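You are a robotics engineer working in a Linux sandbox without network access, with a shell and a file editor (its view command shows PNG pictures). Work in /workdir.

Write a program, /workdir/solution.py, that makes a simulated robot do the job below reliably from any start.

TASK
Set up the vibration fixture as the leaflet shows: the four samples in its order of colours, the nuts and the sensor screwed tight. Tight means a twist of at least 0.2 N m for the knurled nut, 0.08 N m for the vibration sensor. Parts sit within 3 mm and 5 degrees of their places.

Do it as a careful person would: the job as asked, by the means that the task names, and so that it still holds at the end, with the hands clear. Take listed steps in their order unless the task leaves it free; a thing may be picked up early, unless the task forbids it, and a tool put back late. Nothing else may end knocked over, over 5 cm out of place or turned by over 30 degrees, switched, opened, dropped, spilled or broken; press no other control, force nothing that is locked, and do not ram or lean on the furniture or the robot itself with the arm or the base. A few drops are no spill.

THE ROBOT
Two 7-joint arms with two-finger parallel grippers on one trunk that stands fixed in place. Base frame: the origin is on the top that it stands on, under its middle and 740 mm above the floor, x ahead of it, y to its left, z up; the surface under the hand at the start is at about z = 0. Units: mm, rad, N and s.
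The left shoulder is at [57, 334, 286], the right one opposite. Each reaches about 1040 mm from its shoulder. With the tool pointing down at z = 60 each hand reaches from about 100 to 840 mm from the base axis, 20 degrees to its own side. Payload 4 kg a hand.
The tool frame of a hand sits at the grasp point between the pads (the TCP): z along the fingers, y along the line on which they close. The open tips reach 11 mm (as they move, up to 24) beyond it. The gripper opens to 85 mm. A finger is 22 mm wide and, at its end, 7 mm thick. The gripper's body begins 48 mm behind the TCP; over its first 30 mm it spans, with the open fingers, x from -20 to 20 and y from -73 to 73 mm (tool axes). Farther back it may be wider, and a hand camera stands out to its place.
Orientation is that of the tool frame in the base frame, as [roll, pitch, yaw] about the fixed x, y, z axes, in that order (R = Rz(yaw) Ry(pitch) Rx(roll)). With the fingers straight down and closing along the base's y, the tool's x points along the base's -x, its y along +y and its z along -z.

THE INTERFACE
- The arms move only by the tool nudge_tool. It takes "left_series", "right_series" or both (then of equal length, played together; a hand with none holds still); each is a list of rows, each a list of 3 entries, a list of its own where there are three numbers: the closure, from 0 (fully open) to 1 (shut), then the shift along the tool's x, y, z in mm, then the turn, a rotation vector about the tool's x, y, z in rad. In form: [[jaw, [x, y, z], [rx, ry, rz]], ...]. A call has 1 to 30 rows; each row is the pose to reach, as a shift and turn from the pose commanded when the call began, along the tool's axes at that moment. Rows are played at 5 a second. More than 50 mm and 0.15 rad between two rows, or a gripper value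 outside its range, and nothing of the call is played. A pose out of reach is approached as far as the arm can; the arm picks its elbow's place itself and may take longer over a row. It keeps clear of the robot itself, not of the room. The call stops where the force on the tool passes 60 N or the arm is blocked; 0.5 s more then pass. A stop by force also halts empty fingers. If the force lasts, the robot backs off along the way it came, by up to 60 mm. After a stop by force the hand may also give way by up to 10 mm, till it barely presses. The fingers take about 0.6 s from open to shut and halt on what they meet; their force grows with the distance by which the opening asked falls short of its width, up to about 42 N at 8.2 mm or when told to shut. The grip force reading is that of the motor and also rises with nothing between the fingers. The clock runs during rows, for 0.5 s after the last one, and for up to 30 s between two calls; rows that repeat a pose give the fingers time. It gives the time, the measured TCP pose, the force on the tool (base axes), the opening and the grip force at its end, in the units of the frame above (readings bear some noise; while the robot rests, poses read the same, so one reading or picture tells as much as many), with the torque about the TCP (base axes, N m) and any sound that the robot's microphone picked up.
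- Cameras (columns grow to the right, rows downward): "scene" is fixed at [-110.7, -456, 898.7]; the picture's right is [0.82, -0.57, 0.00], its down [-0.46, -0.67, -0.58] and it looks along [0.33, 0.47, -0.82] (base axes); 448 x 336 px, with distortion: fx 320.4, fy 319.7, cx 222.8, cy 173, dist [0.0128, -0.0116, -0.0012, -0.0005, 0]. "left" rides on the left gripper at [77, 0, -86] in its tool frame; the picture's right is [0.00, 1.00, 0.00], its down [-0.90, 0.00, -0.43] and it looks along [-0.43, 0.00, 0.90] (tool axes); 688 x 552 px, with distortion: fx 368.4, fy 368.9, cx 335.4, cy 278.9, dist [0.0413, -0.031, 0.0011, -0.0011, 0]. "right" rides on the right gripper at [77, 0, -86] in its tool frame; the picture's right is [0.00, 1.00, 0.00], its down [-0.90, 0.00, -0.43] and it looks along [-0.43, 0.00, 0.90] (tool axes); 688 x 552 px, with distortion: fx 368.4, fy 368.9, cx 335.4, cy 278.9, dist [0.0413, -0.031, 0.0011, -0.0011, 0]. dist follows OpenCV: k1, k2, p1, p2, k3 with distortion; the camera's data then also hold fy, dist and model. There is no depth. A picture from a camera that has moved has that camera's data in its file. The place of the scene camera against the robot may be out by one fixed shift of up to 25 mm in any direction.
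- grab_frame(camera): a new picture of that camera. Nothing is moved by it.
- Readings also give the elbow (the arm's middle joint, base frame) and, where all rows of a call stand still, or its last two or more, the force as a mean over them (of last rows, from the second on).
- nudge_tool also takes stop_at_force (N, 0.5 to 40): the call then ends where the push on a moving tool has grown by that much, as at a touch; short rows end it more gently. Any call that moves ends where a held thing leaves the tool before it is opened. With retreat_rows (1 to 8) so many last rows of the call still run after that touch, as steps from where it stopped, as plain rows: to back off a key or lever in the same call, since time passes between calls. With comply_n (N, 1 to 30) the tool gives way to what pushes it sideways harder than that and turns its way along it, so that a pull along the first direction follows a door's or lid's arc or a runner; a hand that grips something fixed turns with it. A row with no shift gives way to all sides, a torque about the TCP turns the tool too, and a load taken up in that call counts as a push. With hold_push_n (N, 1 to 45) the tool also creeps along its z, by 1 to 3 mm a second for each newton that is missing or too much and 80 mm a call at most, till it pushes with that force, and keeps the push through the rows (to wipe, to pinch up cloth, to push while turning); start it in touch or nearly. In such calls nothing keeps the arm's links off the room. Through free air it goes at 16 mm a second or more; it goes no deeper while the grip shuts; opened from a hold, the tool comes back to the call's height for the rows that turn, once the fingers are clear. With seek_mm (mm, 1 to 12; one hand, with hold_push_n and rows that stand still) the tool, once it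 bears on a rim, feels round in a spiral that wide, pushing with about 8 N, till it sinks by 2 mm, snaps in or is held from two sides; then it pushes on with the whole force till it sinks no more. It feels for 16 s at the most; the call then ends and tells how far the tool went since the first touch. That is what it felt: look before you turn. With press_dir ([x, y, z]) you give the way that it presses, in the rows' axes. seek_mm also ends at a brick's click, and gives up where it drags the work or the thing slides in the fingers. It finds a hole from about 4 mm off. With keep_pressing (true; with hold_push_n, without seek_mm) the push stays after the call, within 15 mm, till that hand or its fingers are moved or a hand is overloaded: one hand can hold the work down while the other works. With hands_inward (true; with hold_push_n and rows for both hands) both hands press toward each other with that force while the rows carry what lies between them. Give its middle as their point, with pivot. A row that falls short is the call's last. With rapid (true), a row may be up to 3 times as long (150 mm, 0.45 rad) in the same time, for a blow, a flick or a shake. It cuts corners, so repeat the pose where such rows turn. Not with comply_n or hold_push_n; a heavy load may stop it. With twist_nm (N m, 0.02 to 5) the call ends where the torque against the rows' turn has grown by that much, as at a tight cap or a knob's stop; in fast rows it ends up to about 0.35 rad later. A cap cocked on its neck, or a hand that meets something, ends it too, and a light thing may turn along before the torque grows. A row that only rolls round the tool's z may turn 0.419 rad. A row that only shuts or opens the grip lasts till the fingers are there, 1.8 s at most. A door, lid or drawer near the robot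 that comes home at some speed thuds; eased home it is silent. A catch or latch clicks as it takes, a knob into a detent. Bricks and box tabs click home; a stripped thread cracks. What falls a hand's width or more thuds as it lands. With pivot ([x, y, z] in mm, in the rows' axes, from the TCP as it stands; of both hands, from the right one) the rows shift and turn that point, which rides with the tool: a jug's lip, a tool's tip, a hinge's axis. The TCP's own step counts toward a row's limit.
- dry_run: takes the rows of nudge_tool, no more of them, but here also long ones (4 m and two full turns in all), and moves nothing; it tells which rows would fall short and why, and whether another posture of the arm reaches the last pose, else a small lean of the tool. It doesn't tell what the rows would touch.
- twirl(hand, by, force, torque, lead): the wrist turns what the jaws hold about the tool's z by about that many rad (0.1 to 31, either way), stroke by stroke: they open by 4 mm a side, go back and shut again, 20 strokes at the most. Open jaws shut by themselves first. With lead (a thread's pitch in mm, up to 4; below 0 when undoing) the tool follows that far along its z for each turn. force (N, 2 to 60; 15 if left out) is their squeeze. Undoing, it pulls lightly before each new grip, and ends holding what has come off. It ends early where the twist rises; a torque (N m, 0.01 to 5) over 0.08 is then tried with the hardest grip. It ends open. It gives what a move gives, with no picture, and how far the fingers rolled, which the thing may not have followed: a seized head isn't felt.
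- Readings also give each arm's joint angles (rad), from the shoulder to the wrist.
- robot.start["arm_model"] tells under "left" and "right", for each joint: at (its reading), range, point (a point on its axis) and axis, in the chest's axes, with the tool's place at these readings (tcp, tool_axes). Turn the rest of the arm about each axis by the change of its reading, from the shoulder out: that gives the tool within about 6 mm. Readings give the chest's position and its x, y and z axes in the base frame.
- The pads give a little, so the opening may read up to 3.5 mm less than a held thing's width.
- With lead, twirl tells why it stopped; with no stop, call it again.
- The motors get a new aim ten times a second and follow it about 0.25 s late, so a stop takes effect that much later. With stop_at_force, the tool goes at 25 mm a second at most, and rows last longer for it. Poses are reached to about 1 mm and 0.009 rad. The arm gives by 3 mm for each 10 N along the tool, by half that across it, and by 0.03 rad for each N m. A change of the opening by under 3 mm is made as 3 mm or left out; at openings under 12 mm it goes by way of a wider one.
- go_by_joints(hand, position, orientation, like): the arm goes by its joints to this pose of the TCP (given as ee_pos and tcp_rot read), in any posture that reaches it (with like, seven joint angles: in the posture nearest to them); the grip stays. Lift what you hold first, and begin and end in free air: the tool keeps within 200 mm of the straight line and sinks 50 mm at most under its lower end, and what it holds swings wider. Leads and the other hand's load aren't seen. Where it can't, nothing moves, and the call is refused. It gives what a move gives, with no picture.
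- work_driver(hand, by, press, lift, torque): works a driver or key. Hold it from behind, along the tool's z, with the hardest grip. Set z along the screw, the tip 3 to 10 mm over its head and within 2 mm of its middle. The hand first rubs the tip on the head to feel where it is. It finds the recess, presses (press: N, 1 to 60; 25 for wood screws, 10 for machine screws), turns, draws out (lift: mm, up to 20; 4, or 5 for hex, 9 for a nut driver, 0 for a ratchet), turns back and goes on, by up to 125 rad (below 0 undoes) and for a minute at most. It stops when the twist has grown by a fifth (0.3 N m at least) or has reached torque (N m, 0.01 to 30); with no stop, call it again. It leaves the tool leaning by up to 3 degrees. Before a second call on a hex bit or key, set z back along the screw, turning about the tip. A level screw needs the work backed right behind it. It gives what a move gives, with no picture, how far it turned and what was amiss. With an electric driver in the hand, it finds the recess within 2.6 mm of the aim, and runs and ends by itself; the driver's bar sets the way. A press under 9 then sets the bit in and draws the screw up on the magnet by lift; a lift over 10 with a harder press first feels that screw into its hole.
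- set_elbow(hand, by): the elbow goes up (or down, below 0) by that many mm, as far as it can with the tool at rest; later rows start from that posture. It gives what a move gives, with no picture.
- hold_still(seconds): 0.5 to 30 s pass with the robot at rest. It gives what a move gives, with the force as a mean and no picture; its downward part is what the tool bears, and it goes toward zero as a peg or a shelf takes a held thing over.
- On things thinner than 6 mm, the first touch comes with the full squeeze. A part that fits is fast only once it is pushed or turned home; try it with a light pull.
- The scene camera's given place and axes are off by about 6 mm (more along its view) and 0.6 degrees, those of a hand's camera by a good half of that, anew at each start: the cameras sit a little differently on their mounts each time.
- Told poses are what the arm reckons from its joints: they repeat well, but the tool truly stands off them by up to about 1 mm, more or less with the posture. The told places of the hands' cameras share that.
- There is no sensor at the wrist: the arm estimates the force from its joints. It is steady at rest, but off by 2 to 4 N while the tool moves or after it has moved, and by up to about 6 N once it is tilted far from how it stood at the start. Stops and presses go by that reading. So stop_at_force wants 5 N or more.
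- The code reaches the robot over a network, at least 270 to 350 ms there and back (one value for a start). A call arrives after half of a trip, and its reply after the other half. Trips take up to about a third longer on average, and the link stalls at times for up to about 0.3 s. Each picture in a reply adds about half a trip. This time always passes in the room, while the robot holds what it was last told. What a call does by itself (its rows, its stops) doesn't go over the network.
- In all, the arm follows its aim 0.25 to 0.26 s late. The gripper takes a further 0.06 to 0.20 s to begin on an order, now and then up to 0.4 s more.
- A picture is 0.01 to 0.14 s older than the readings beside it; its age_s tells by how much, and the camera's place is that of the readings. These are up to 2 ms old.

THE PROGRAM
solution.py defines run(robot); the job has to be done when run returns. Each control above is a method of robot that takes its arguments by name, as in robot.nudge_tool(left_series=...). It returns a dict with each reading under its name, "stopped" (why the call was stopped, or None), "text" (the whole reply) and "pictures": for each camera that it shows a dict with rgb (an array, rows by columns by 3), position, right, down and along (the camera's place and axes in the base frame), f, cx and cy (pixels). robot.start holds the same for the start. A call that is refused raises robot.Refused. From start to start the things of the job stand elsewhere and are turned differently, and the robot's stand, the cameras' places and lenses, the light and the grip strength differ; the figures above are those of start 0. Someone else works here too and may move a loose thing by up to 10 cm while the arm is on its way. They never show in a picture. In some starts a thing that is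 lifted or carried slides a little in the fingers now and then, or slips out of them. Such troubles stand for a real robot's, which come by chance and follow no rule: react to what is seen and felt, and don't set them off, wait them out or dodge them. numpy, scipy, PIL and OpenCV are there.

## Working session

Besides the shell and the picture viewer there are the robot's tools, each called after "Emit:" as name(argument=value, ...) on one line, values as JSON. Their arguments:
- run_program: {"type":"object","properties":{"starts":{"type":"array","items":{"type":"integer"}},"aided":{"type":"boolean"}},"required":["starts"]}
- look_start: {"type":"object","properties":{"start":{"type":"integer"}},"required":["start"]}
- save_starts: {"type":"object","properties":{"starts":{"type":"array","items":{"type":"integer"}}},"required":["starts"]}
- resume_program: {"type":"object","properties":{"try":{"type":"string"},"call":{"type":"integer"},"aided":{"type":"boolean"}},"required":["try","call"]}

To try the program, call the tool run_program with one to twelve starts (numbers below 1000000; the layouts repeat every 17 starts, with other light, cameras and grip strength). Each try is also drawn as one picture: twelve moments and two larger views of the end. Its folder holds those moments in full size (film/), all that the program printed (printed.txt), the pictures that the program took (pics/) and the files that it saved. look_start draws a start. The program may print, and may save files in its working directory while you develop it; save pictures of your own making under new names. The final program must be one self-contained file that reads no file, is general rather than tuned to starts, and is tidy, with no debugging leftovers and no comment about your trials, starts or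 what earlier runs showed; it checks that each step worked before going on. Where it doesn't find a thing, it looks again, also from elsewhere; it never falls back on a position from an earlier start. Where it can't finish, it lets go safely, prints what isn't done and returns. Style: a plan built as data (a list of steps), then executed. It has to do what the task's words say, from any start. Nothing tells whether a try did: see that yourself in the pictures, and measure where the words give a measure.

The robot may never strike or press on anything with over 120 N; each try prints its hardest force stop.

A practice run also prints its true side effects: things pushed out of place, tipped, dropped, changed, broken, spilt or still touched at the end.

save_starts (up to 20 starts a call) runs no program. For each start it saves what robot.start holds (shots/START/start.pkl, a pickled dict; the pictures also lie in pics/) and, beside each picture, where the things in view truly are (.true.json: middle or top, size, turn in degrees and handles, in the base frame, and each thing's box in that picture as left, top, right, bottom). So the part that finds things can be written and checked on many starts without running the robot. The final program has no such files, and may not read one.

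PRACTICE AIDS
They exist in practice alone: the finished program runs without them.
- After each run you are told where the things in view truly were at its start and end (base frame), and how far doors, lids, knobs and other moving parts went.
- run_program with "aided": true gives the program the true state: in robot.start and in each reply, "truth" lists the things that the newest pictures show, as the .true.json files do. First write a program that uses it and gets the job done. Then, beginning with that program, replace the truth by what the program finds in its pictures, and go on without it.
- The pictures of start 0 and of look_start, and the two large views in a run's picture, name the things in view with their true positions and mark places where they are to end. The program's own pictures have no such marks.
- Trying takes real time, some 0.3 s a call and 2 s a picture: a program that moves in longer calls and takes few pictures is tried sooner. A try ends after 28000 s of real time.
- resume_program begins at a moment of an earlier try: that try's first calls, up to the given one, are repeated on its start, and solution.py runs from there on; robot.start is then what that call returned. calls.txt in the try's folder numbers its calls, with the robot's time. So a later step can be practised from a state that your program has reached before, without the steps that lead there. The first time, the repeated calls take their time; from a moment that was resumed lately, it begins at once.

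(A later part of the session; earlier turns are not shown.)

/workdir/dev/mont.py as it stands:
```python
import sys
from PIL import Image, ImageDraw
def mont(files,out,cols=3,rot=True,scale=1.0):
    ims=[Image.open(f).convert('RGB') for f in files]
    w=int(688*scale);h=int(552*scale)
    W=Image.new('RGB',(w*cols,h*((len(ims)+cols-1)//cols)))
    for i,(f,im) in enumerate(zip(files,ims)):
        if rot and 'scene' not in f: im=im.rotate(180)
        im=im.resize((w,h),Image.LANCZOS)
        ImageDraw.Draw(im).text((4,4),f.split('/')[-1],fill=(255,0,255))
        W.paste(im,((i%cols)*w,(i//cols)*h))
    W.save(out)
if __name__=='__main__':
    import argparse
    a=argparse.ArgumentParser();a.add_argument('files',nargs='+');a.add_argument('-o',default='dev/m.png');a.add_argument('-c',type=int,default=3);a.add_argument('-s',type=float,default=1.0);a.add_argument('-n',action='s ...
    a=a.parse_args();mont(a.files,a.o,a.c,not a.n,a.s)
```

View /workdir/dev/m1.png

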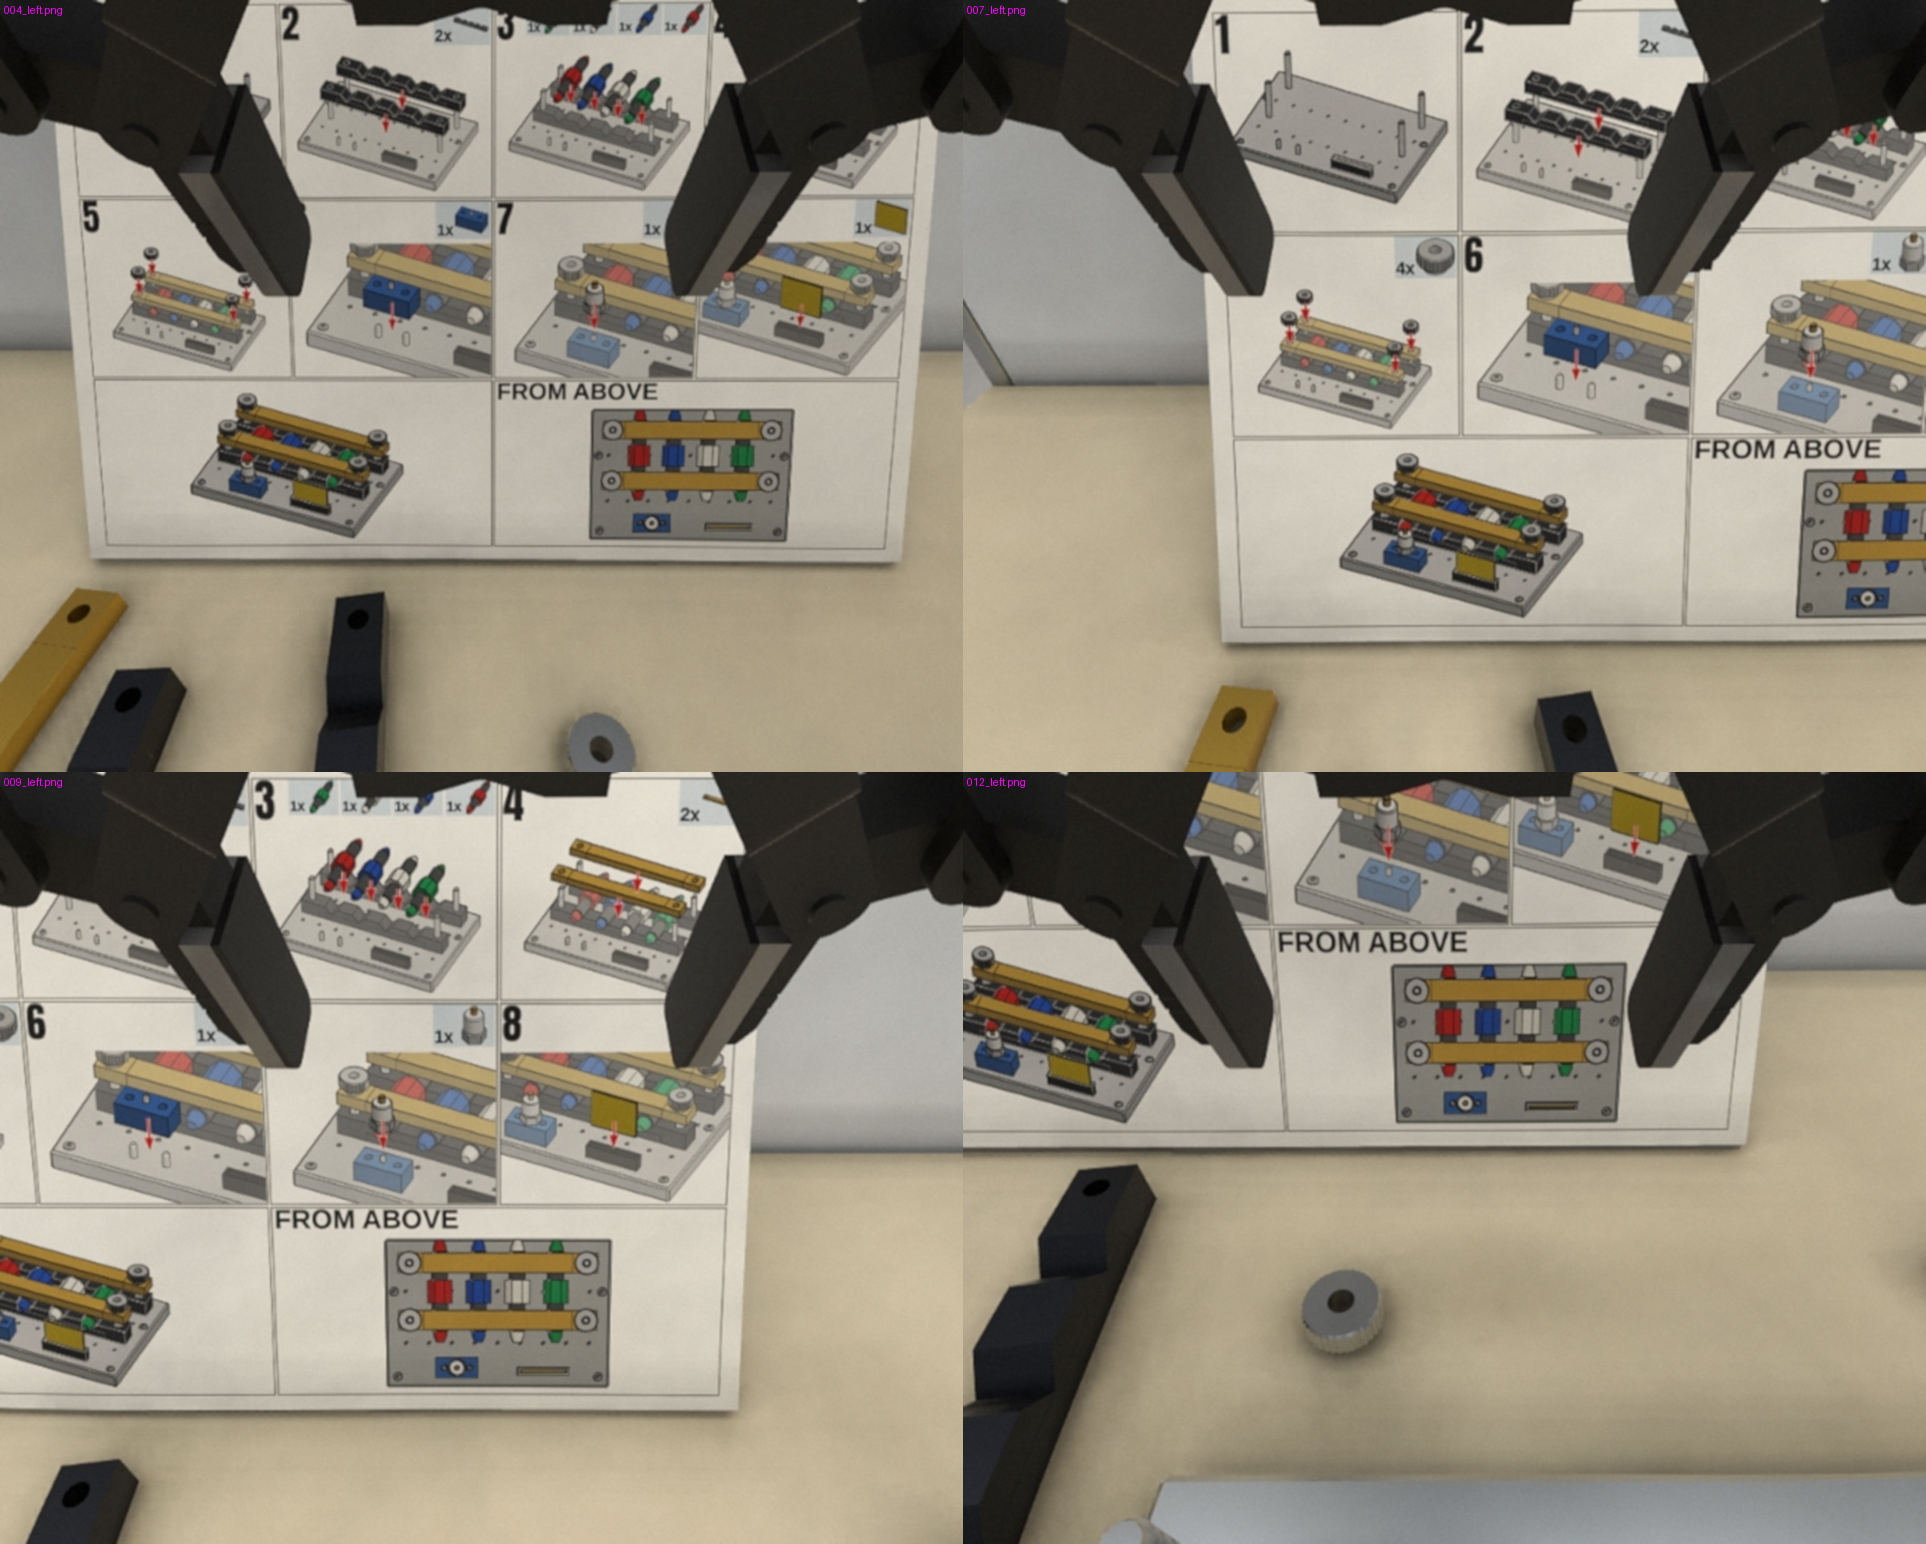

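View /workdir/dev/m2.png

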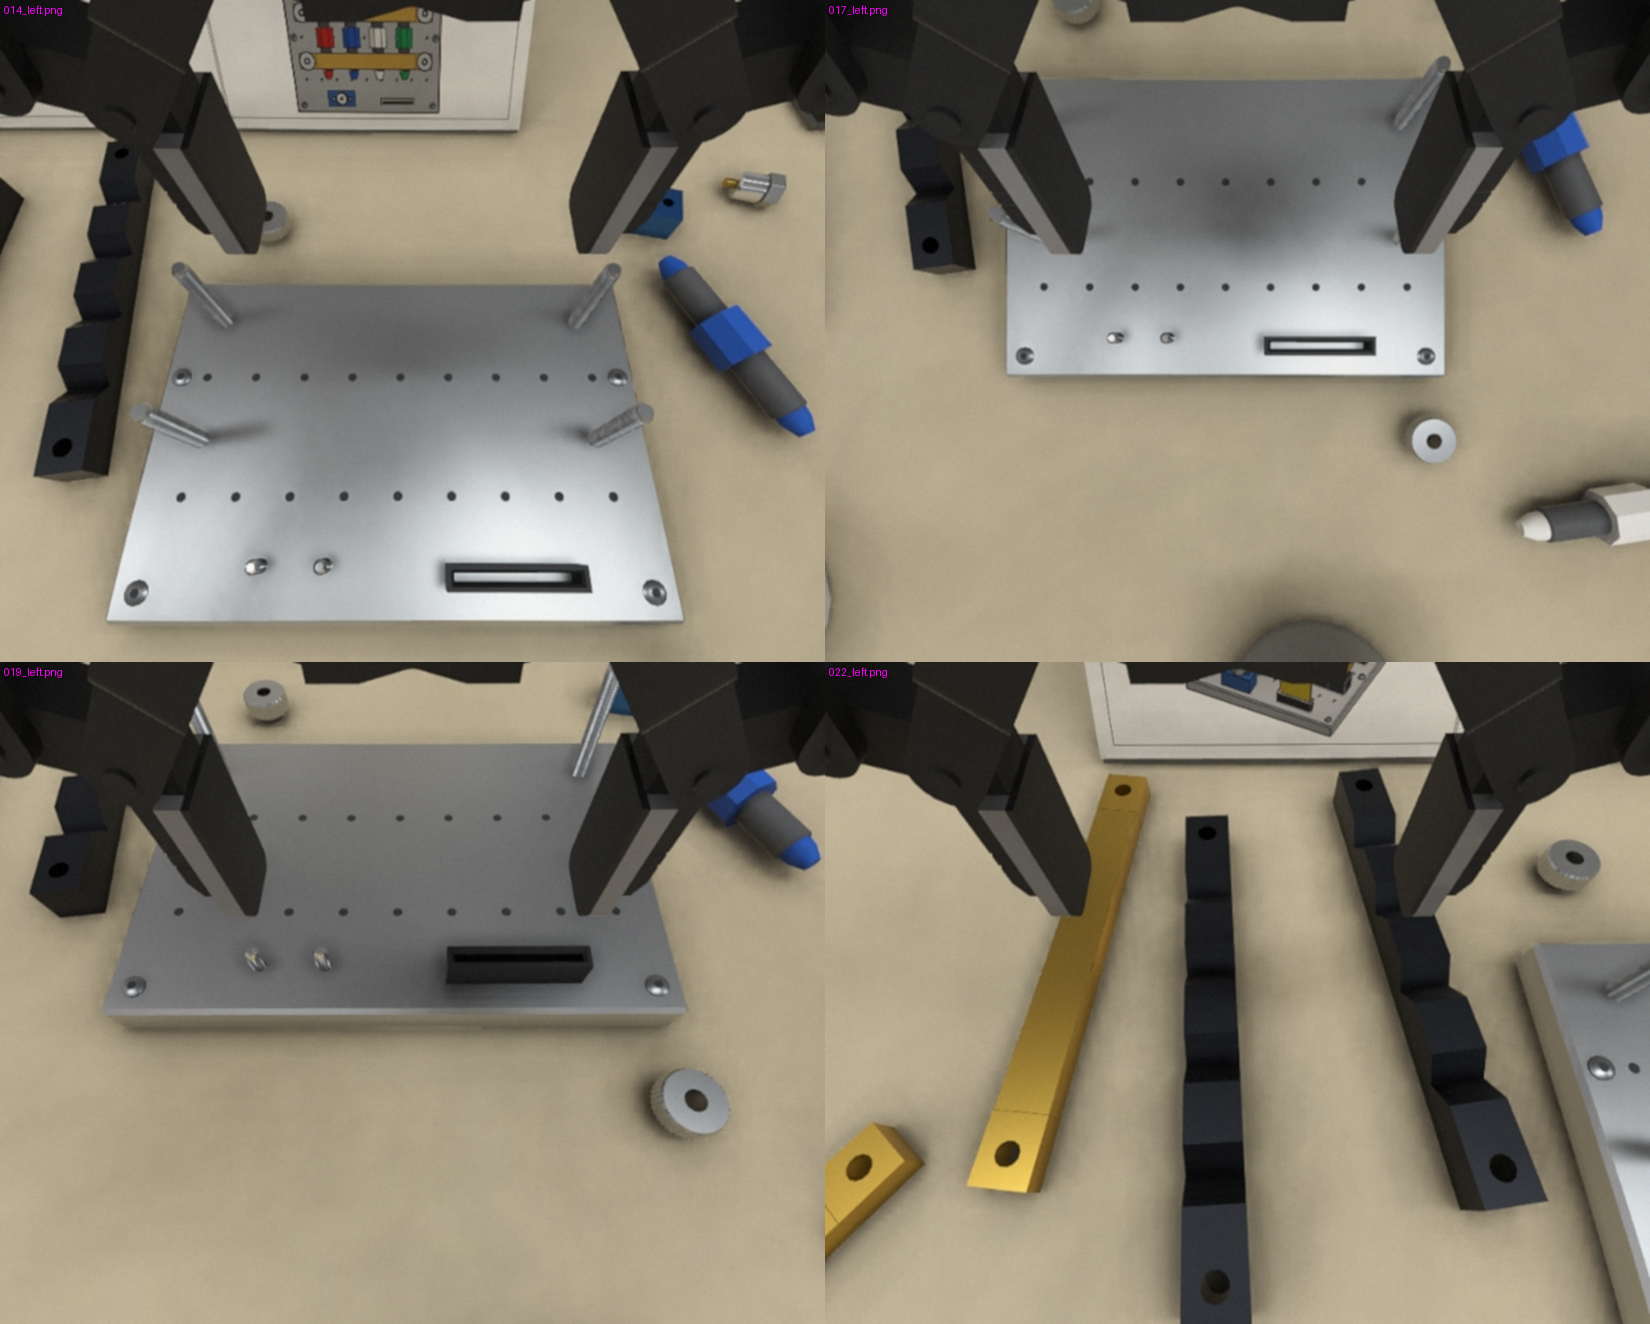

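View /workdir/dev/m3.png

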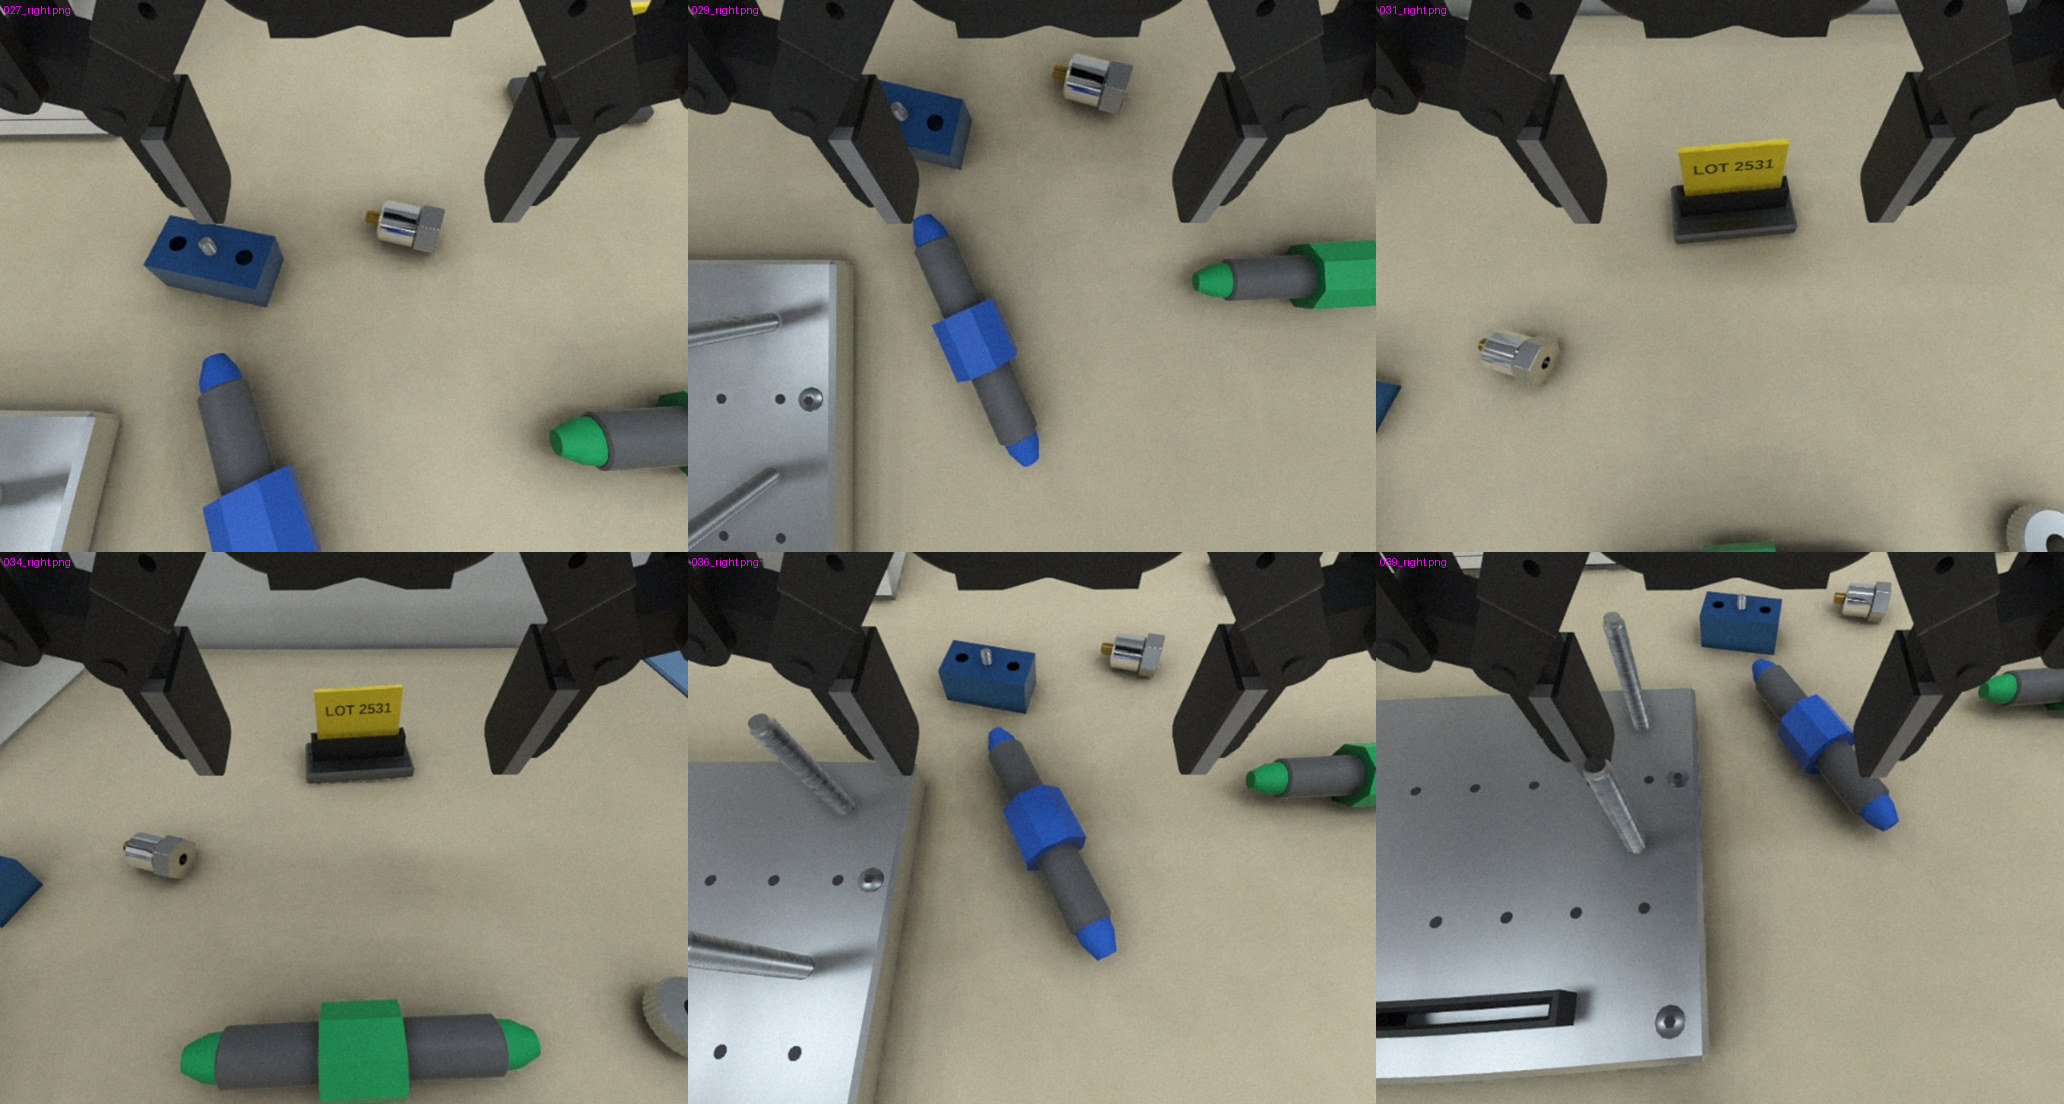

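```bash
cd /workdir; cat > dev/base.py <<'E'
import numpy as np, time, pickle
from scipy.spatial.transform import Rotation as Rot
np.set_printoptions(precision=2,suppress=True,linewidth=200)
def down(yaw, pitch=0, roll=0):
    return (Rot.from_euler('z',yaw)*Rot.from_euler('y',-pitch)*Rot.from_euler('x',roll)*Rot.from_euler('y',np.pi)).as_matrix()
class R:
    def __init__(s, robot):
        s.r=robot; s.last=robot.start; s.cmd={h:s.pose(h) for h in('left','right')}; s.pics=[]; s.jaw={'left':0,'right':0}
    def pose(s,h):
        return np.array(s.last[h+'_ee_pos']), Rot.from_euler('xyz',s.last[h+'_tcp_rot']).as_matrix()
    def err(s,h):
        p,Rm=s.pose(h); return p-s.cmd[h][0], Rot.from_matrix(Rm@s.cmd[h][1].T).as_rotvec()*1000
    def move(s,h,p,Rm,jaw=None,hold=0,step=45,**kw):
        if jaw is not None: s.jaw[h]=jaw
        p0,R0=s.cmd[h]
        d=R0.T@(np.array(p)-p0); rv=Rot.from_matrix(R0.T@Rm).as_rotvec()
        n=int(max(1,np.ceil(np.linalg.norm(d)/step),np.ceil(np.linalg.norm(rv)/0.14)))
        rows=[[s.jaw[h],list(d*k/n),list(rv*k/n)] for k in range(1,n+1)]
        rows+= [rows[-1]]*hold
        s.last=s.r.nudge_tool(**{h+'_series':rows},**kw)
        s.cmd[h]=(np.array(p,float),Rm)
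        print('move',h,p,n,s.last['stopped'],*s.err(h),s.last[h+'_joint angles'],s.last[h+'_wrist_force'],s.last['time_s'])
        if s.last['stopped']: s.cmd[h]=s.pose(h)
    def grab(s,c,tag=''):
        g=s.r.grab_frame(camera=c)
        s.pics.append(dict(g['pictures'][c],hand=c,tag=tag,reading={k:v for k,v in s.last.items() if k not in('pictures','truth')}))
        return g
    def save(s):
        pickle.dump(s.pics,open('pics.pkl','wb'))
E
cat dev/base.py > solution.py; cat >> solution.py <<'E'
def run(robot):
    r=R(robot)
    c=np.array([285,40,20.])
    def view(h,t,yaw,pitch,dist,tag,roll=0):
        Rm=down(yaw,pitch,roll)
        cam=np.array([77,0,-86.]); ax=np.array([-.28,0,.96])
        p=np.array(t)-Rm@(cam+ax*dist)
        r.move(h,p.round(1),Rm); r.grab(h,tag)
    for h in('left','right'):
        if h=='right':
            r.move('left',[350,400,350],down(0))
        view(h,c,0,0,330,'plate')
        for k in range(2):
            r.last=robot.hold_still(seconds=1); print(*r.err(h))
        view(h,c,0,-.3,250,'plate')
        view(h,c,0,.1,250,'plate')
        view(h,c,0,-.2,260,'plate',.35)
        view(h,c,0,-.2,260,'plate',-.35)
        for yaw in(.8,1.57,2.3,3.1):
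            view(h,c,yaw,-.2,260,'plate')
        view(h,c,1.57,.2,260,'plate')
        view(h,c,0,0,330,'plate')
        if h=='left':
            view(h,[325,315,10],0,-.28,260,'saddle')
            view(h,[325,315,10],1.57,-.28,220,'saddle')
            view(h,[359,224,10],1.57,.5,200,'saddle')
            view(h,[366,379,10],1.57,.0,220,'bar')
            r.move('left',[350,400,350],down(0))
    for t,n in(([418,-101,14],'block'),([437,-180,9],'sensor'),([351,-282,13],'green'),([520,-281,31],'tag'),([363,-397,8],'nut')):
        view(h,t,0,-.28,190,n)
        view(h,t,1.57,0.1,190,n)
        view(h,t,0,0.2,200,n)
    r.move('right',[400,-250,300],down(0))
    for j in(0,.3,.5,.7,.85,1):
        r.move('right',[400,-250,300],down(0),jaw=j,hold=3); r.grab('right','jaw'); print(j,r.last['right_grip_width'],r.last['right_finger_force'])
    r.save()
E
```

```text
(no output)
```

Emit:
run_program(starts=[10])

```text
start 10: the program ran to its end; ended at 158 s after 101 calls; force stops 0; side effects: none; picture: runs/004_start10/film.png
truly, at the start (base frame, mm): vee saddle middle [359.0, 224.0, 10.0], turned -172.0 degrees; clamp bar middle [366.0, 379.0, 6.0], turned 174.0 degrees; vee saddle middle [325.0, 315.0, 10.0], turned 3.0 degrees; clamp bar middle [191.0, 503.0, 6.0], turned -39.0 degrees; red mated pair middle [145.0, -432.0, 13.0], turned -66.0 degrees; blue mated pair middle [324.0, -131.0, 13.0], turned -66.0 degrees; white mated pair middle [117.0, -169.0, 13.0], turned -172.0 degrees; green mated pair middle [351.0, -282.0, 13.0], turned -177.0 degrees; sensor block middle [418.0, -101.0, 14.0], turned -103.0 degrees; lot tag middle [520.0, -281.0, 31.0], turned -84.0 degrees; knurled nut middle [408.0, 137.0, 8.0], turned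 82.0 degrees; knurled nut middle [157.0, -66.0, 8.0], turned 15.0 degrees; knurled nut middle [152.0, -311.0, 8.0], turned -156.0 degrees; knurled nut middle [363.0, -397.0, 8.0], turned -39.0 degrees; vibration sensor middle [437.0, -180.0, 9.0], turned 74.0 degrees; leaflet middle [592.0, 177.0, 133.0], turned -90.0 degrees
truly, at the end (base frame, mm): vee saddle middle [359.0, 224.0, 10.0], turned -172.0 degrees; clamp bar middle [366.0, 379.0, 6.0], turned 174.0 degrees; vee saddle middle [325.0, 315.0, 10.0], turned 3.0 degrees; clamp bar middle [191.0, 503.0, 6.0], turned -39.0 degrees; red mated pair middle [145.0, -432.0, 13.0], turned -66.0 degrees; blue mated pair middle [324.0, -131.0, 13.0], turned -66.0 degrees; white mated pair middle [117.0, -169.0, 13.0], turned -172.0 degrees; green mated pair middle [351.0, -282.0, 13.0], turned -177.0 degrees; sensor block middle [418.0, -101.0, 14.0], turned -103.0 degrees; lot tag middle [520.0, -281.0, 31.0], turned -84.0 degrees; knurled nut middle [408.0, 137.0, 8.0], turned 82.0 degrees; knurled nut middle [157.0, -66.0, 8.0], turned 15.0 degrees; knurled nut middle [152.0, -311.0, 8.0], turned -156.0 degrees; knurled nut middle [363.0, -397.0, 8.0], turned -39.0 degrees; vibration sensor middle [437.0, -180.0, 9.0], turned 74.0 degrees; leaflet middle [592.0, 177.0, 133.0], turned -90.0 degrees
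  111.3] 12 None [-205.4  124.1  -11.1] [-222.94 -415.64 -948.31] [0.756, 1.056, -1.471, 2.337, 0.986, 1.545, 0.831] [-0.4, -2.7, -1.2] 116.6
move right [ 350.5 -282.   121.1] 12 None [-218.7  134.3  -12.7] [-220.1  -414.11 -954.22] [0.997, 0.824, -0.995, 2.178, 0.74, 1.356, -0.389] [-0.5, -2.8, -1.8] 120.4
move right [ 569.5 -281.   117.1] 5 None [-324.1  -30.1   84.1] [-220.8  -409.13 -956.6 ] [-0.81, 0.883, -2.166, 2.4, 0.775, 1.548, 0.433] [0.0, -1.0, -0.4] 123.7
move right [ 520.  -266.9  129.3] 12 None [-291.7    5.3   60.2] [-220.6  -411.13 -952.35] [0.063, 0.911, -2.018, 2.478, 0.747, 1.745, 1.182] [-2.1, -2.0, -1.6] 127.5
move right [ 519.5 -281.   139.1] 12 None [-305.5   15.1   60. ] [-218.69 -412.42 -952.4 ] [0.267, 0.417, -1.363, 2.402, 0.667, 1.398, 0.056] [0.8, -4.1, -1.5] 131.2
move right [ 412.5 -397.    94.1] 4 None [-239.7  130.2   79. ] [-380.73 -721.83 -914.94] [0.194, 0.375, -1.496, 2.494, 0.602, 1.216, 0.012] [-1.0, -2.4, -1.8] 132.9
move right [ 363.  -382.9  106.3] 12 None [-203.3  159.9   39.8] [-390.23 -722.32 -915.96] [0.895, 1.042, -1.396, 2.367, 0.724, 1.665, 0.756] [0.0, -3.7, -2.0] 136.7
move right [ 362.5 -397.   116.1] 12 None [-216.5  172.7   35.4] [-454.18 -658.18 -742.75] [1.058, 0.979, -1.086, 2.253, 0.634, 1.611, -0.438] [-1.6, -1.9, -2.4] 141.1
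move right [400, -250, 300] 6 None [-196.   213.4  -12.2] [-454.79 -653.55 -739.41] [1.007, 0.646, -0.845, 1.546, 0.654, 1.946, 0.412] [-1.8, -4.7, -3.1] 143.6
move right [400, -250, 300] 1 None [-196.   213.   -12.7] [-452.1  -657.84 -738.03] [1.009, 0.646, -0.845, 1.552, 0.656, 1.944, 0.408] [-0.9, -4.2, -2.7] 145.2
0 85.3 0.0
move right [400, -250, 300] 1 None [-196.   213.1  -12.7] [-452.1  -657.84 -738.03] [1.009, 0.646, -0.845, 1.552, 0.656, 1.944, 0.408] [-1.0, -4.1, -2.7] 147.8
0.3 60.0 0.1
move right [400, -250, 300] 1 None [-196.1  213.1  -12.7] [-452.1  -657.84 -738.03] [1.009, 0.646, -0.845, 1.552, 0.656, 1.944, 0.408] [-1.0, -4.3, -2.7] 150.3
0.5 42.0 0.1
move right [400, -250, 300] 1 None [-196.1  213.   -12.9] [-452.1  -657.84 -738.03] [1.009, 0.646, -0.845, 1.552, 0.656, 1.944, 0.408] [-0.9, -4.2, -2.5] 152.7
0.7 25.2 0.0
move right [400, -250, 300] 1 None [-196.1  213.   -12.9] [-452.1  -657.84 -738.03] [1.009, 0.646, -0.845, 1.552, 0.656, 1.944, 0.408] [-1.0, -4.1, -2.7] 155.1
0.85 13.3 0.0
move right [400, -250, 300] 1 None [-196.1  213.   -12.9] [-452.1  -657.84 -738.03] [1.009, 0.646, -0.845, 1.552, 0.656, 1.944, 0.408] [-1.1, -4.3, -2.8] 157.4
1 0.0 29.4
```

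```bash
cd /workdir; ls runs; ls runs/004*; cut -c1-220 runs/004*/printed.txt
```

```text
002_start10
003_start10
004_start10
calls.txt
film
film.png
pics
pics.pkl
printed.txt
solution.py
move left [269.6  40.  250.8] 6 None [-0.6 -0.2 -0.1] [ 1.59 -4.    0.6 ] [0.37, 0.25, -0.709, 1.831, 0.183, 1.126, 2.0] [2.9, -0.1, 0.6] 2.1
[-0.2  0.1  0.2] [ 0.59 -2.    0.59]
[-0.2  0.1  0.2] [ 0.59 -2.    0.59]
move left [337.2  40.  165.1] 3 None [-0.1 -0.4  0.7] [-1.52 -1.    1.06] [0.25, 0.635, -0.656, 1.651, 0.159, 1.173, 2.222] [0.5, 0.5, 0.5] 8.5
move left [276.6  40.  173.9] 3 None [ 0.   0.3 -0.2] [5.56 4.   2.14] [0.555, 0.323, -0.555, 2.018, 0.346, 0.836, 1.826] [1.1, -0.1, 2.2] 11.2
move left [319.6 -16.1 169.8] 4 None [-7.6 10.1  0.4] [-57.75 -51.74   1.52] [0.66, 0.696, -0.518, 1.468, 0.326, 1.398, 1.93] [-0.2, 0.1, 0.8] 13.3
move left [319.6  96.1 169.8] 5 None [-6.9  9.7 -5.8] [-61.91 -54.72   2.16] [-0.368, 0.431, -0.902, 2.169, -0.162, 0.635, 2.772] [0.4, -1.8, 1.4] 15.8
move left [310.5  66.3 179.5] 6 None [-8.2 10.  -4.8] [-59.5  -54.98   7.17] [0.169, 0.297, -0.552, 2.073, -0.082, 0.749, 1.705] [2.5, 0.4, 0.1] 18.3
move left [285.   76.6 179.5] 6 None [-8.2 10.1 -6.9] [-65.24 -51.83   3.95] [0.281, 0.136, -0.436, 2.281, -0.215, 0.534, 1.04] [1.8, 0.1, 0.8] 20.9
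move left [260.6  67.3 179.5] 6 None [-7.9  9.5 -7.7] [-64.4  -55.5    0.21] [0.859, 0.063, -0.086, 2.361, 0.075, 0.436, -0.168] [1.1, -0.1, 0.4] 23.7
move left [248.4  41.5 179.5] 6 None [-7.6 10.  -6.8] [-61.7  -53.08   6.69] [1.375, 0.148, 0.215, 2.246, 0.307, 0.609, -1.377] [0.4, 0.9, 1.3] 26.3
move left [285.   11.6 181.2] 12 None [-8.  10.4 -3.5] [-61.8  -47.17   1.58] [0.951, 0.386, -0.124, 1.845, 0.182, 1.019, 0.394] [0.4, 0.5, 0.8] 30.1
move left [269.6  40.  250.8] 12 None [-11.5  14.9  -5.4] [-66.54 -52.03  -0.14] [0.548, 0.112, -0.438, 1.97, 0.065, 0.986, 2.126] [1.4, -1.0, 0.9] 33.9
move left [374.2 315.  166.1] 7 None [ -7.6   9.3 -16.7] [-62.84 -50.59   3.68] [-0.302, 0.414, -0.349, 1.976, 0.082, 1.004, 3.058] [0.0, -1.3, 0.9] 37.0
move left [325.  364.4 126.1] 12 None [ -5.8   7.  -21.8] [-59.27 -50.73   6.92] [-0.735, 0.377, -0.244, 2.332, -0.417, 0.606, 2.436] [2.5, -2.3, 2.2] 40.9
move left [359.  191.6 113.1] 6 None [-5.2  5.5 -9.8] [-52.31 -51.95   1.31] [1.101, 0.571, 0.478, 2.042, 0.175, 0.833, 0.764] [1.0, 0.1, 1.7] 44.1
move left [366.  394.4 135.2] 5 None [ -5.7   7.2 -22. ] [-61.06 -50.49   0.14] [-0.159, 0.311, 0.188, 2.264, -0.25, 0.56, 2.121] [0.9, -0.1, 1.2] 47.1
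move left [350, 400, 350] 12 None [-17.2  19.9 -23.3] [-66.48 -54.1    1.79] [-1.531, 0.752, -2.047, 1.838, 0.63, 1.599, 2.567] [2.1, -0.3, 0.0] 53.6
move left [350, 400, 350] 1 None [-17.3  19.7 -23.6] [-62.44 -50.16   4.02] [-1.529, 0.749, -2.044, 1.838, 0.63, 1.599, 2.566] [1.7, -0.2, 0.3] 54.6
move right [269.6  40.  250.8] 7 None [ 0.7 -0.3  0.9] [1.59 0.   0.41] [0.435, 0.482, -0.923, 1.621, 0.403, 1.239, 1.705] [-0.1, -0.9, -0.2] 57.6
[ 0.6 -0.3  0.8] [1.59 0.   0.41]
[ 0.6 -0.3  0.8] [1.59 0.   0.41]
move right [337.2  40.  165.1] 3 None [-0.3  0.3  0.1] [-0.57 -0.    3.77] [0.312, 0.827, -0.892, 1.443, 0.363, 1.285, 1.948] [2.2, -0.6, 0.9] 64.0
move right [276.6  40.  173.9] 3 None [ 0.  -0.4  0.3] [ 3.57 -3.01 -3.23] [0.555, 0.529, -0.796, 1.808, 0.569, 0.991, 1.538] [0.2, -1.9, 0.5] 66.1
move right [319.6 -16.1 169.8] 4 None [0.  0.  0.5] [-2.36  3.   -0.11] [-0.159, 0.658, -1.11, 1.944, 0.295, 0.754, 2.089] [0.0, 0.0, -0.3] 68.5
move right [319.6  96.1 169.8] 5 None [0.  0.3 0.1] [ 0.4   3.   -3.67] [0.813, 0.935, -0.531, 1.011, 0.356, 1.688, 1.906] [1.3, -3.1, 1.2] 71.7
move right [310.5  66.3 179.5] 6 None [ 0.  -0.8 -0.4] [ 1.12 -0.28  2.48] [0.552, 0.777, -0.806, 1.393, 0.456, 1.377, 2.564] [0.0, -2.5, -0.7] 74.3
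move right [285.   76.6 179.5] 6 None [ 0.6 -0.6  0.2] [ 3.   -0.39  5.67] [0.599, 0.836, -1.012, 1.428, 0.702, 1.47, 3.053] [-0.4, -1.2, -0.6] 76.8
move right [260.6  67.3 179.5] 6 None [ 5.2  1.5 -0.4] [   2.91   -2.23 -176.7 ] [0.569, 1.337, -1.859, 1.56, 1.316, 2.051, 3.06] [-0.6, -0.7, 0.4] 79.2
move right [248.4  41.5 179.5] 6 None [17.  26.2 -0.2] [   4.74    0.86 -969.7 ] [0.567, 1.335, -1.859, 1.567, 1.314, 2.049, 3.065] [1.8, -1.7, 0.3] 80.8
move right [285.   11.6 181.2] 12 None [-24.    9.   -0.1] [   4.76   -4.35 -971.73] [0.232, 0.963, -1.662, 1.993, 1.185, 1.415, 1.504] [-0.5, 0.6, -1.4] 84.7
move right [269.6  40.  250.8] 12 None [ 5.8  9.8 -0.2] [   7.91   -4.17 -970.59] [0.293, 0.754, -1.398, 1.588, 0.756, 1.436, 0.419] [-0.5, -0.2, 0.5] 88.5
move right [ 467.5 -101.   100.1] 7 None [-196.4  -92.    -1.3] [   1.01    0.64 -968.76] [-0.656, 1.04, -1.564, 2.354, 1.004, 0.967, 0.632] [0.0, 0.9, -0.9] 92.0
move right [418.  -86.9 112.3] 12 None [-163.   -56.7   -1.5] [   7.64   -3.36 -973.34] [-0.164, 1.04, -1.724, 2.412, 1.211, 1.283, 1.487] [0.6, -2.8, -0.5] 95.8
move right [ 417.5 -101.   122.1] 12 None [-175.   -51.2   -1.2] [   2.27   -3.55 -970.87] [0.066, 0.695, -1.363, 2.307, 0.949, 1.112, 0.11] [0.1, 0.1, -1.5] 100.3
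move right [ 486.5 -180.    95.1] 4 None [-262.8  -47.5    5.9] [ -55.37 -113.09 -968.15] [-0.684, 0.761, -1.524, 2.534, 0.949, 0.773, 0.597] [1.1, 0.2, 0.6] 102.6
move right [ 437.  -165.9  107.3] 12 None [-228.7  -10.6    0.7] [ -66.5  -107.34 -969.79] [-0.012, 0.677, -1.503, 2.527, 1.082, 0.977, 1.433] [-1.0, -0.4, -2.0] 106.6
move right [ 436.5 -180.   117.1] 12 None [-242.1   -4.7   -0.1] [ -59.29 -108.72 -971.82] [0.367, 0.506, -1.136, 2.419, 0.813, 0.977, 0.026] [0.6, -1.2, -0.8] 110.4
move right [ 400.5 -282.    99.1] 4 None [-237.5   89.3   11.3] [-223.49 -414.72 -955.17] [0.147, 0.656, -1.499, 2.529, 0.916, 1.0, -0.199] [-0.6, -1.7, -0.7] 112.8
move right [ 351.  -267.9  111.3] 12 None [-205.4  124.1  -11.1] [-222.94 -415.64 -948.31] [0.756, 1.056, -1.471, 2.337, 0.986, 1.545, 0.831] [-0.4, -2.7, -1.2] 116.6
move right [ 350.5 -282.   121.1] 12 None [-218.7  134.3  -12.7] [-220.1  -414.11 -954.22] [0.997, 0.824, -0.995, 2.178, 0.74, 1.356, -0.389] [-0.5, -2.8, -1.8] 120.4
move right [ 569.5 -281.   117.1] 5 None [-324.1  -30.1   84.1] [-220.8  -409.13 -956.6 ] [-0.81, 0.883, -2.166, 2.4, 0.775, 1.548, 0.433] [0.0, -1.0, -0.4] 123.7
move right [ 520.  -266.9  129.3] 12 None [-291.7    5.3   60.2] [-220.6  -411.13 -952.35] [0.063, 0.911, -2.018, 2.478, 0.747, 1.745, 1.182] [-2.1, -2.0, -1.6] 127.5
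move right [ 519.5 -281.   139.1] 12 None [-305.5   15.1   60. ] [-218.69 -412.42 -952.4 ] [0.267, 0.417, -1.363, 2.402, 0.667, 1.398, 0.056] [0.8, -4.1, -1.5] 131.2
move right [ 412.5 -397.    94.1] 4 None [-239.7  130.2   79. ] [-380.73 -721.83 -914.94] [0.194, 0.375, -1.496, 2.494, 0.602, 1.216, 0.012] [-1.0, -2.4, -1.8] 132.9
move right [ 363.  -382.9  106.3] 12 None [-203.3  159.9   39.8] [-390.23 -722.32 -915.96] [0.895, 1.042, -1.396, 2.367, 0.724, 1.665, 0.756] [0.0, -3.7, -2.0] 136.7
move right [ 362.5 -397.   116.1] 12 None [-216.5  172.7   35.4] [-454.18 -658.18 -742.75] [1.058, 0.979, -1.086, 2.253, 0.634, 1.611, -0.438] [-1.6, -1.9, -2.4] 141.1
move right [400, -250, 300] 6 None [-196.   213.4  -12.2] [-454.79 -653.55 -739.41] [1.007, 0.646, -0.845, 1.546, 0.654, 1.946, 0.412] [-1.8, -4.7, -3.1] 143.6
move right [400, -250, 300] 1 None [-196.   213.   -12.7] [-452.1  -657.84 -738.03] [1.009, 0.646, -0.845, 1.552, 0.656, 1.944, 0.408] [-0.9, -4.2, -2.7] 145.2
0 85.3 0.0
move right [400, -250, 300] 1 None [-196.   213.1  -12.7] [-452.1  -657.84 -738.03] [1.009, 0.646, -0.845, 1.552, 0.656, 1.944, 0.408] [-1.0, -4.1, -2.7] 147.8
0.3 60.0 0.1
move right [400, -250, 300] 1 None [-196.1  213.1  -12.7] [-452.1  -657.84 -738.03] [1.009, 0.646, -0.845, 1.552, 0.656, 1.944, 0.408] [-1.0, -4.3, -2.7] 150.3
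0.5 42.0 0.1
move right [400, -250, 300] 1 None [-196.1  213.   -12.9] [-452.1  -657.84 -738.03] [1.009, 0.646, -0.845, 1.552, 0.656, 1.944, 0.408] [-0.9, -4.2, -2.5] 152.7
0.7 25.2 0.0
move right [400, -250, 300] 1 None [-196.1  213.   -12.9] [-452.1  -657.84 -738.03] [1.009, 0.646, -0.845, 1.552, 0.656, 1.944, 0.408] [-1.0, -4.1, -2.7] 155.1
0.85 13.3 0.0
move right [400, -250, 300] 1 None [-196.1  213.   -12.9] [-452.1  -657.84 -738.03] [1.009, 0.646, -0.845, 1.552, 0.656, 1.944, 0.408] [-1.1, -4.3, -2.8] 157.4
1 0.0 29.4
```

```bash
cd /workdir; P=runs/004_start10/pics; python3 dev/mont.py $(ls $P/*left.png | sed -n '2,16p') -c 4 -s 0.7 -o dev/m1.png; python3 - <<'E'
import pickle
P=pickle.load(open('runs/004_start10/pics.pkl','rb'))
for i in (3,22,23): print(P[i]['reading']['text'][:2000].split('chest position')[0][-700:]); print('--')
E
```

```text
: [-0.2, 0.1, 0.8]
left_moment: [-0.13, 0.19, 0.19]
left_grip_width: 85.3
left_finger_force: 0.0
left_joint angles: [0.66, 0.696, -0.518, 1.468, 0.326, 1.398, 1.93]
left_elbow: [275.0, 171.1, 611.3]
left hand out of reach, approached as far as the arm can: row 4 (row 4: the arm would meet the other arm; short by 12.0 mm and 0.087 rad)
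right_ee_pos: [424.0, -178.5, 329.6]
right_tcp_rot: [3.14, 0.0, 3.142]
right_wrist_force: [-0.5, -0.5, -0.6]
right_moment: [0.09, -0.08, -0.01]
right_grip_width: 85.3
right_finger_force: 0.2
right_joint angles: [-0.314, 0.339, -0.979, 1.532, 0.283, 1.419, 2.461]
right_elbow: [186.1, -380.1, 683.9]
left joints allow a turn about the tool's z of: [1.571, -0.175]

--
, -0.2, 0.3]
left_moment: [0.05, 0.18, 0.09]
left_grip_width: 85.3
left_finger_force: 0.1
left_joint angles: [-1.529, 0.75, -2.044, 1.84, 0.63, 1.599, 2.566]
left_elbow: [57.0, 612.9, 598.0]
right_ee_pos: [265.8, 68.8, 179.1]
right_tcp_rot: [-3.138, -0.199, -1.019]
right_wrist_force: [-0.6, -0.7, 0.4]
right_moment: [0.13, 0.02, 0.09]
right_grip_width: 85.3
right_finger_force: 0.2
right_joint angles: [0.569, 1.337, -1.859, 1.56, 1.316, 2.051, 3.06]
right_elbow: [411.2, -122.1, 389.0]
right hand out of reach, approached as far as the arm can: row 5 (row 5: joint 6, 7 at its end (1 is at the shoulder); short by 1.0 mm and 0.052 rad)
right joints allow a turn about the tool's z of: [6.283, 0.0]

--
.6, -0.2, 0.4]
left_moment: [0.05, 0.18, 0.08]
left_grip_width: 85.3
left_finger_force: 0.0
left_joint angles: [-1.529, 0.75, -2.044, 1.838, 0.63, 1.6, 2.566]
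left_elbow: [57.0, 612.9, 598.0]
right_ee_pos: [265.4, 67.7, 179.3]
right_tcp_rot: [-3.138, -0.197, -1.012]
right_wrist_force: [1.8, -1.7, 0.3]
right_moment: [0.4, 0.33, 0.0]
right_grip_width: 85.3
right_finger_force: 0.1
right_joint angles: [0.567, 1.335, -1.859, 1.567, 1.314, 2.049, 3.065]
right_elbow: [411.1, -123.0, 390.1]
right hand out of reach, approached as far as the arm can: row 1 (row 1: joint 6, 7 at its end (1 is at the shoulder); short by 4.0 mm and 0.122 rad)
right joints allow a turn about the tool's z of: [6.283, 0.0]

--
```

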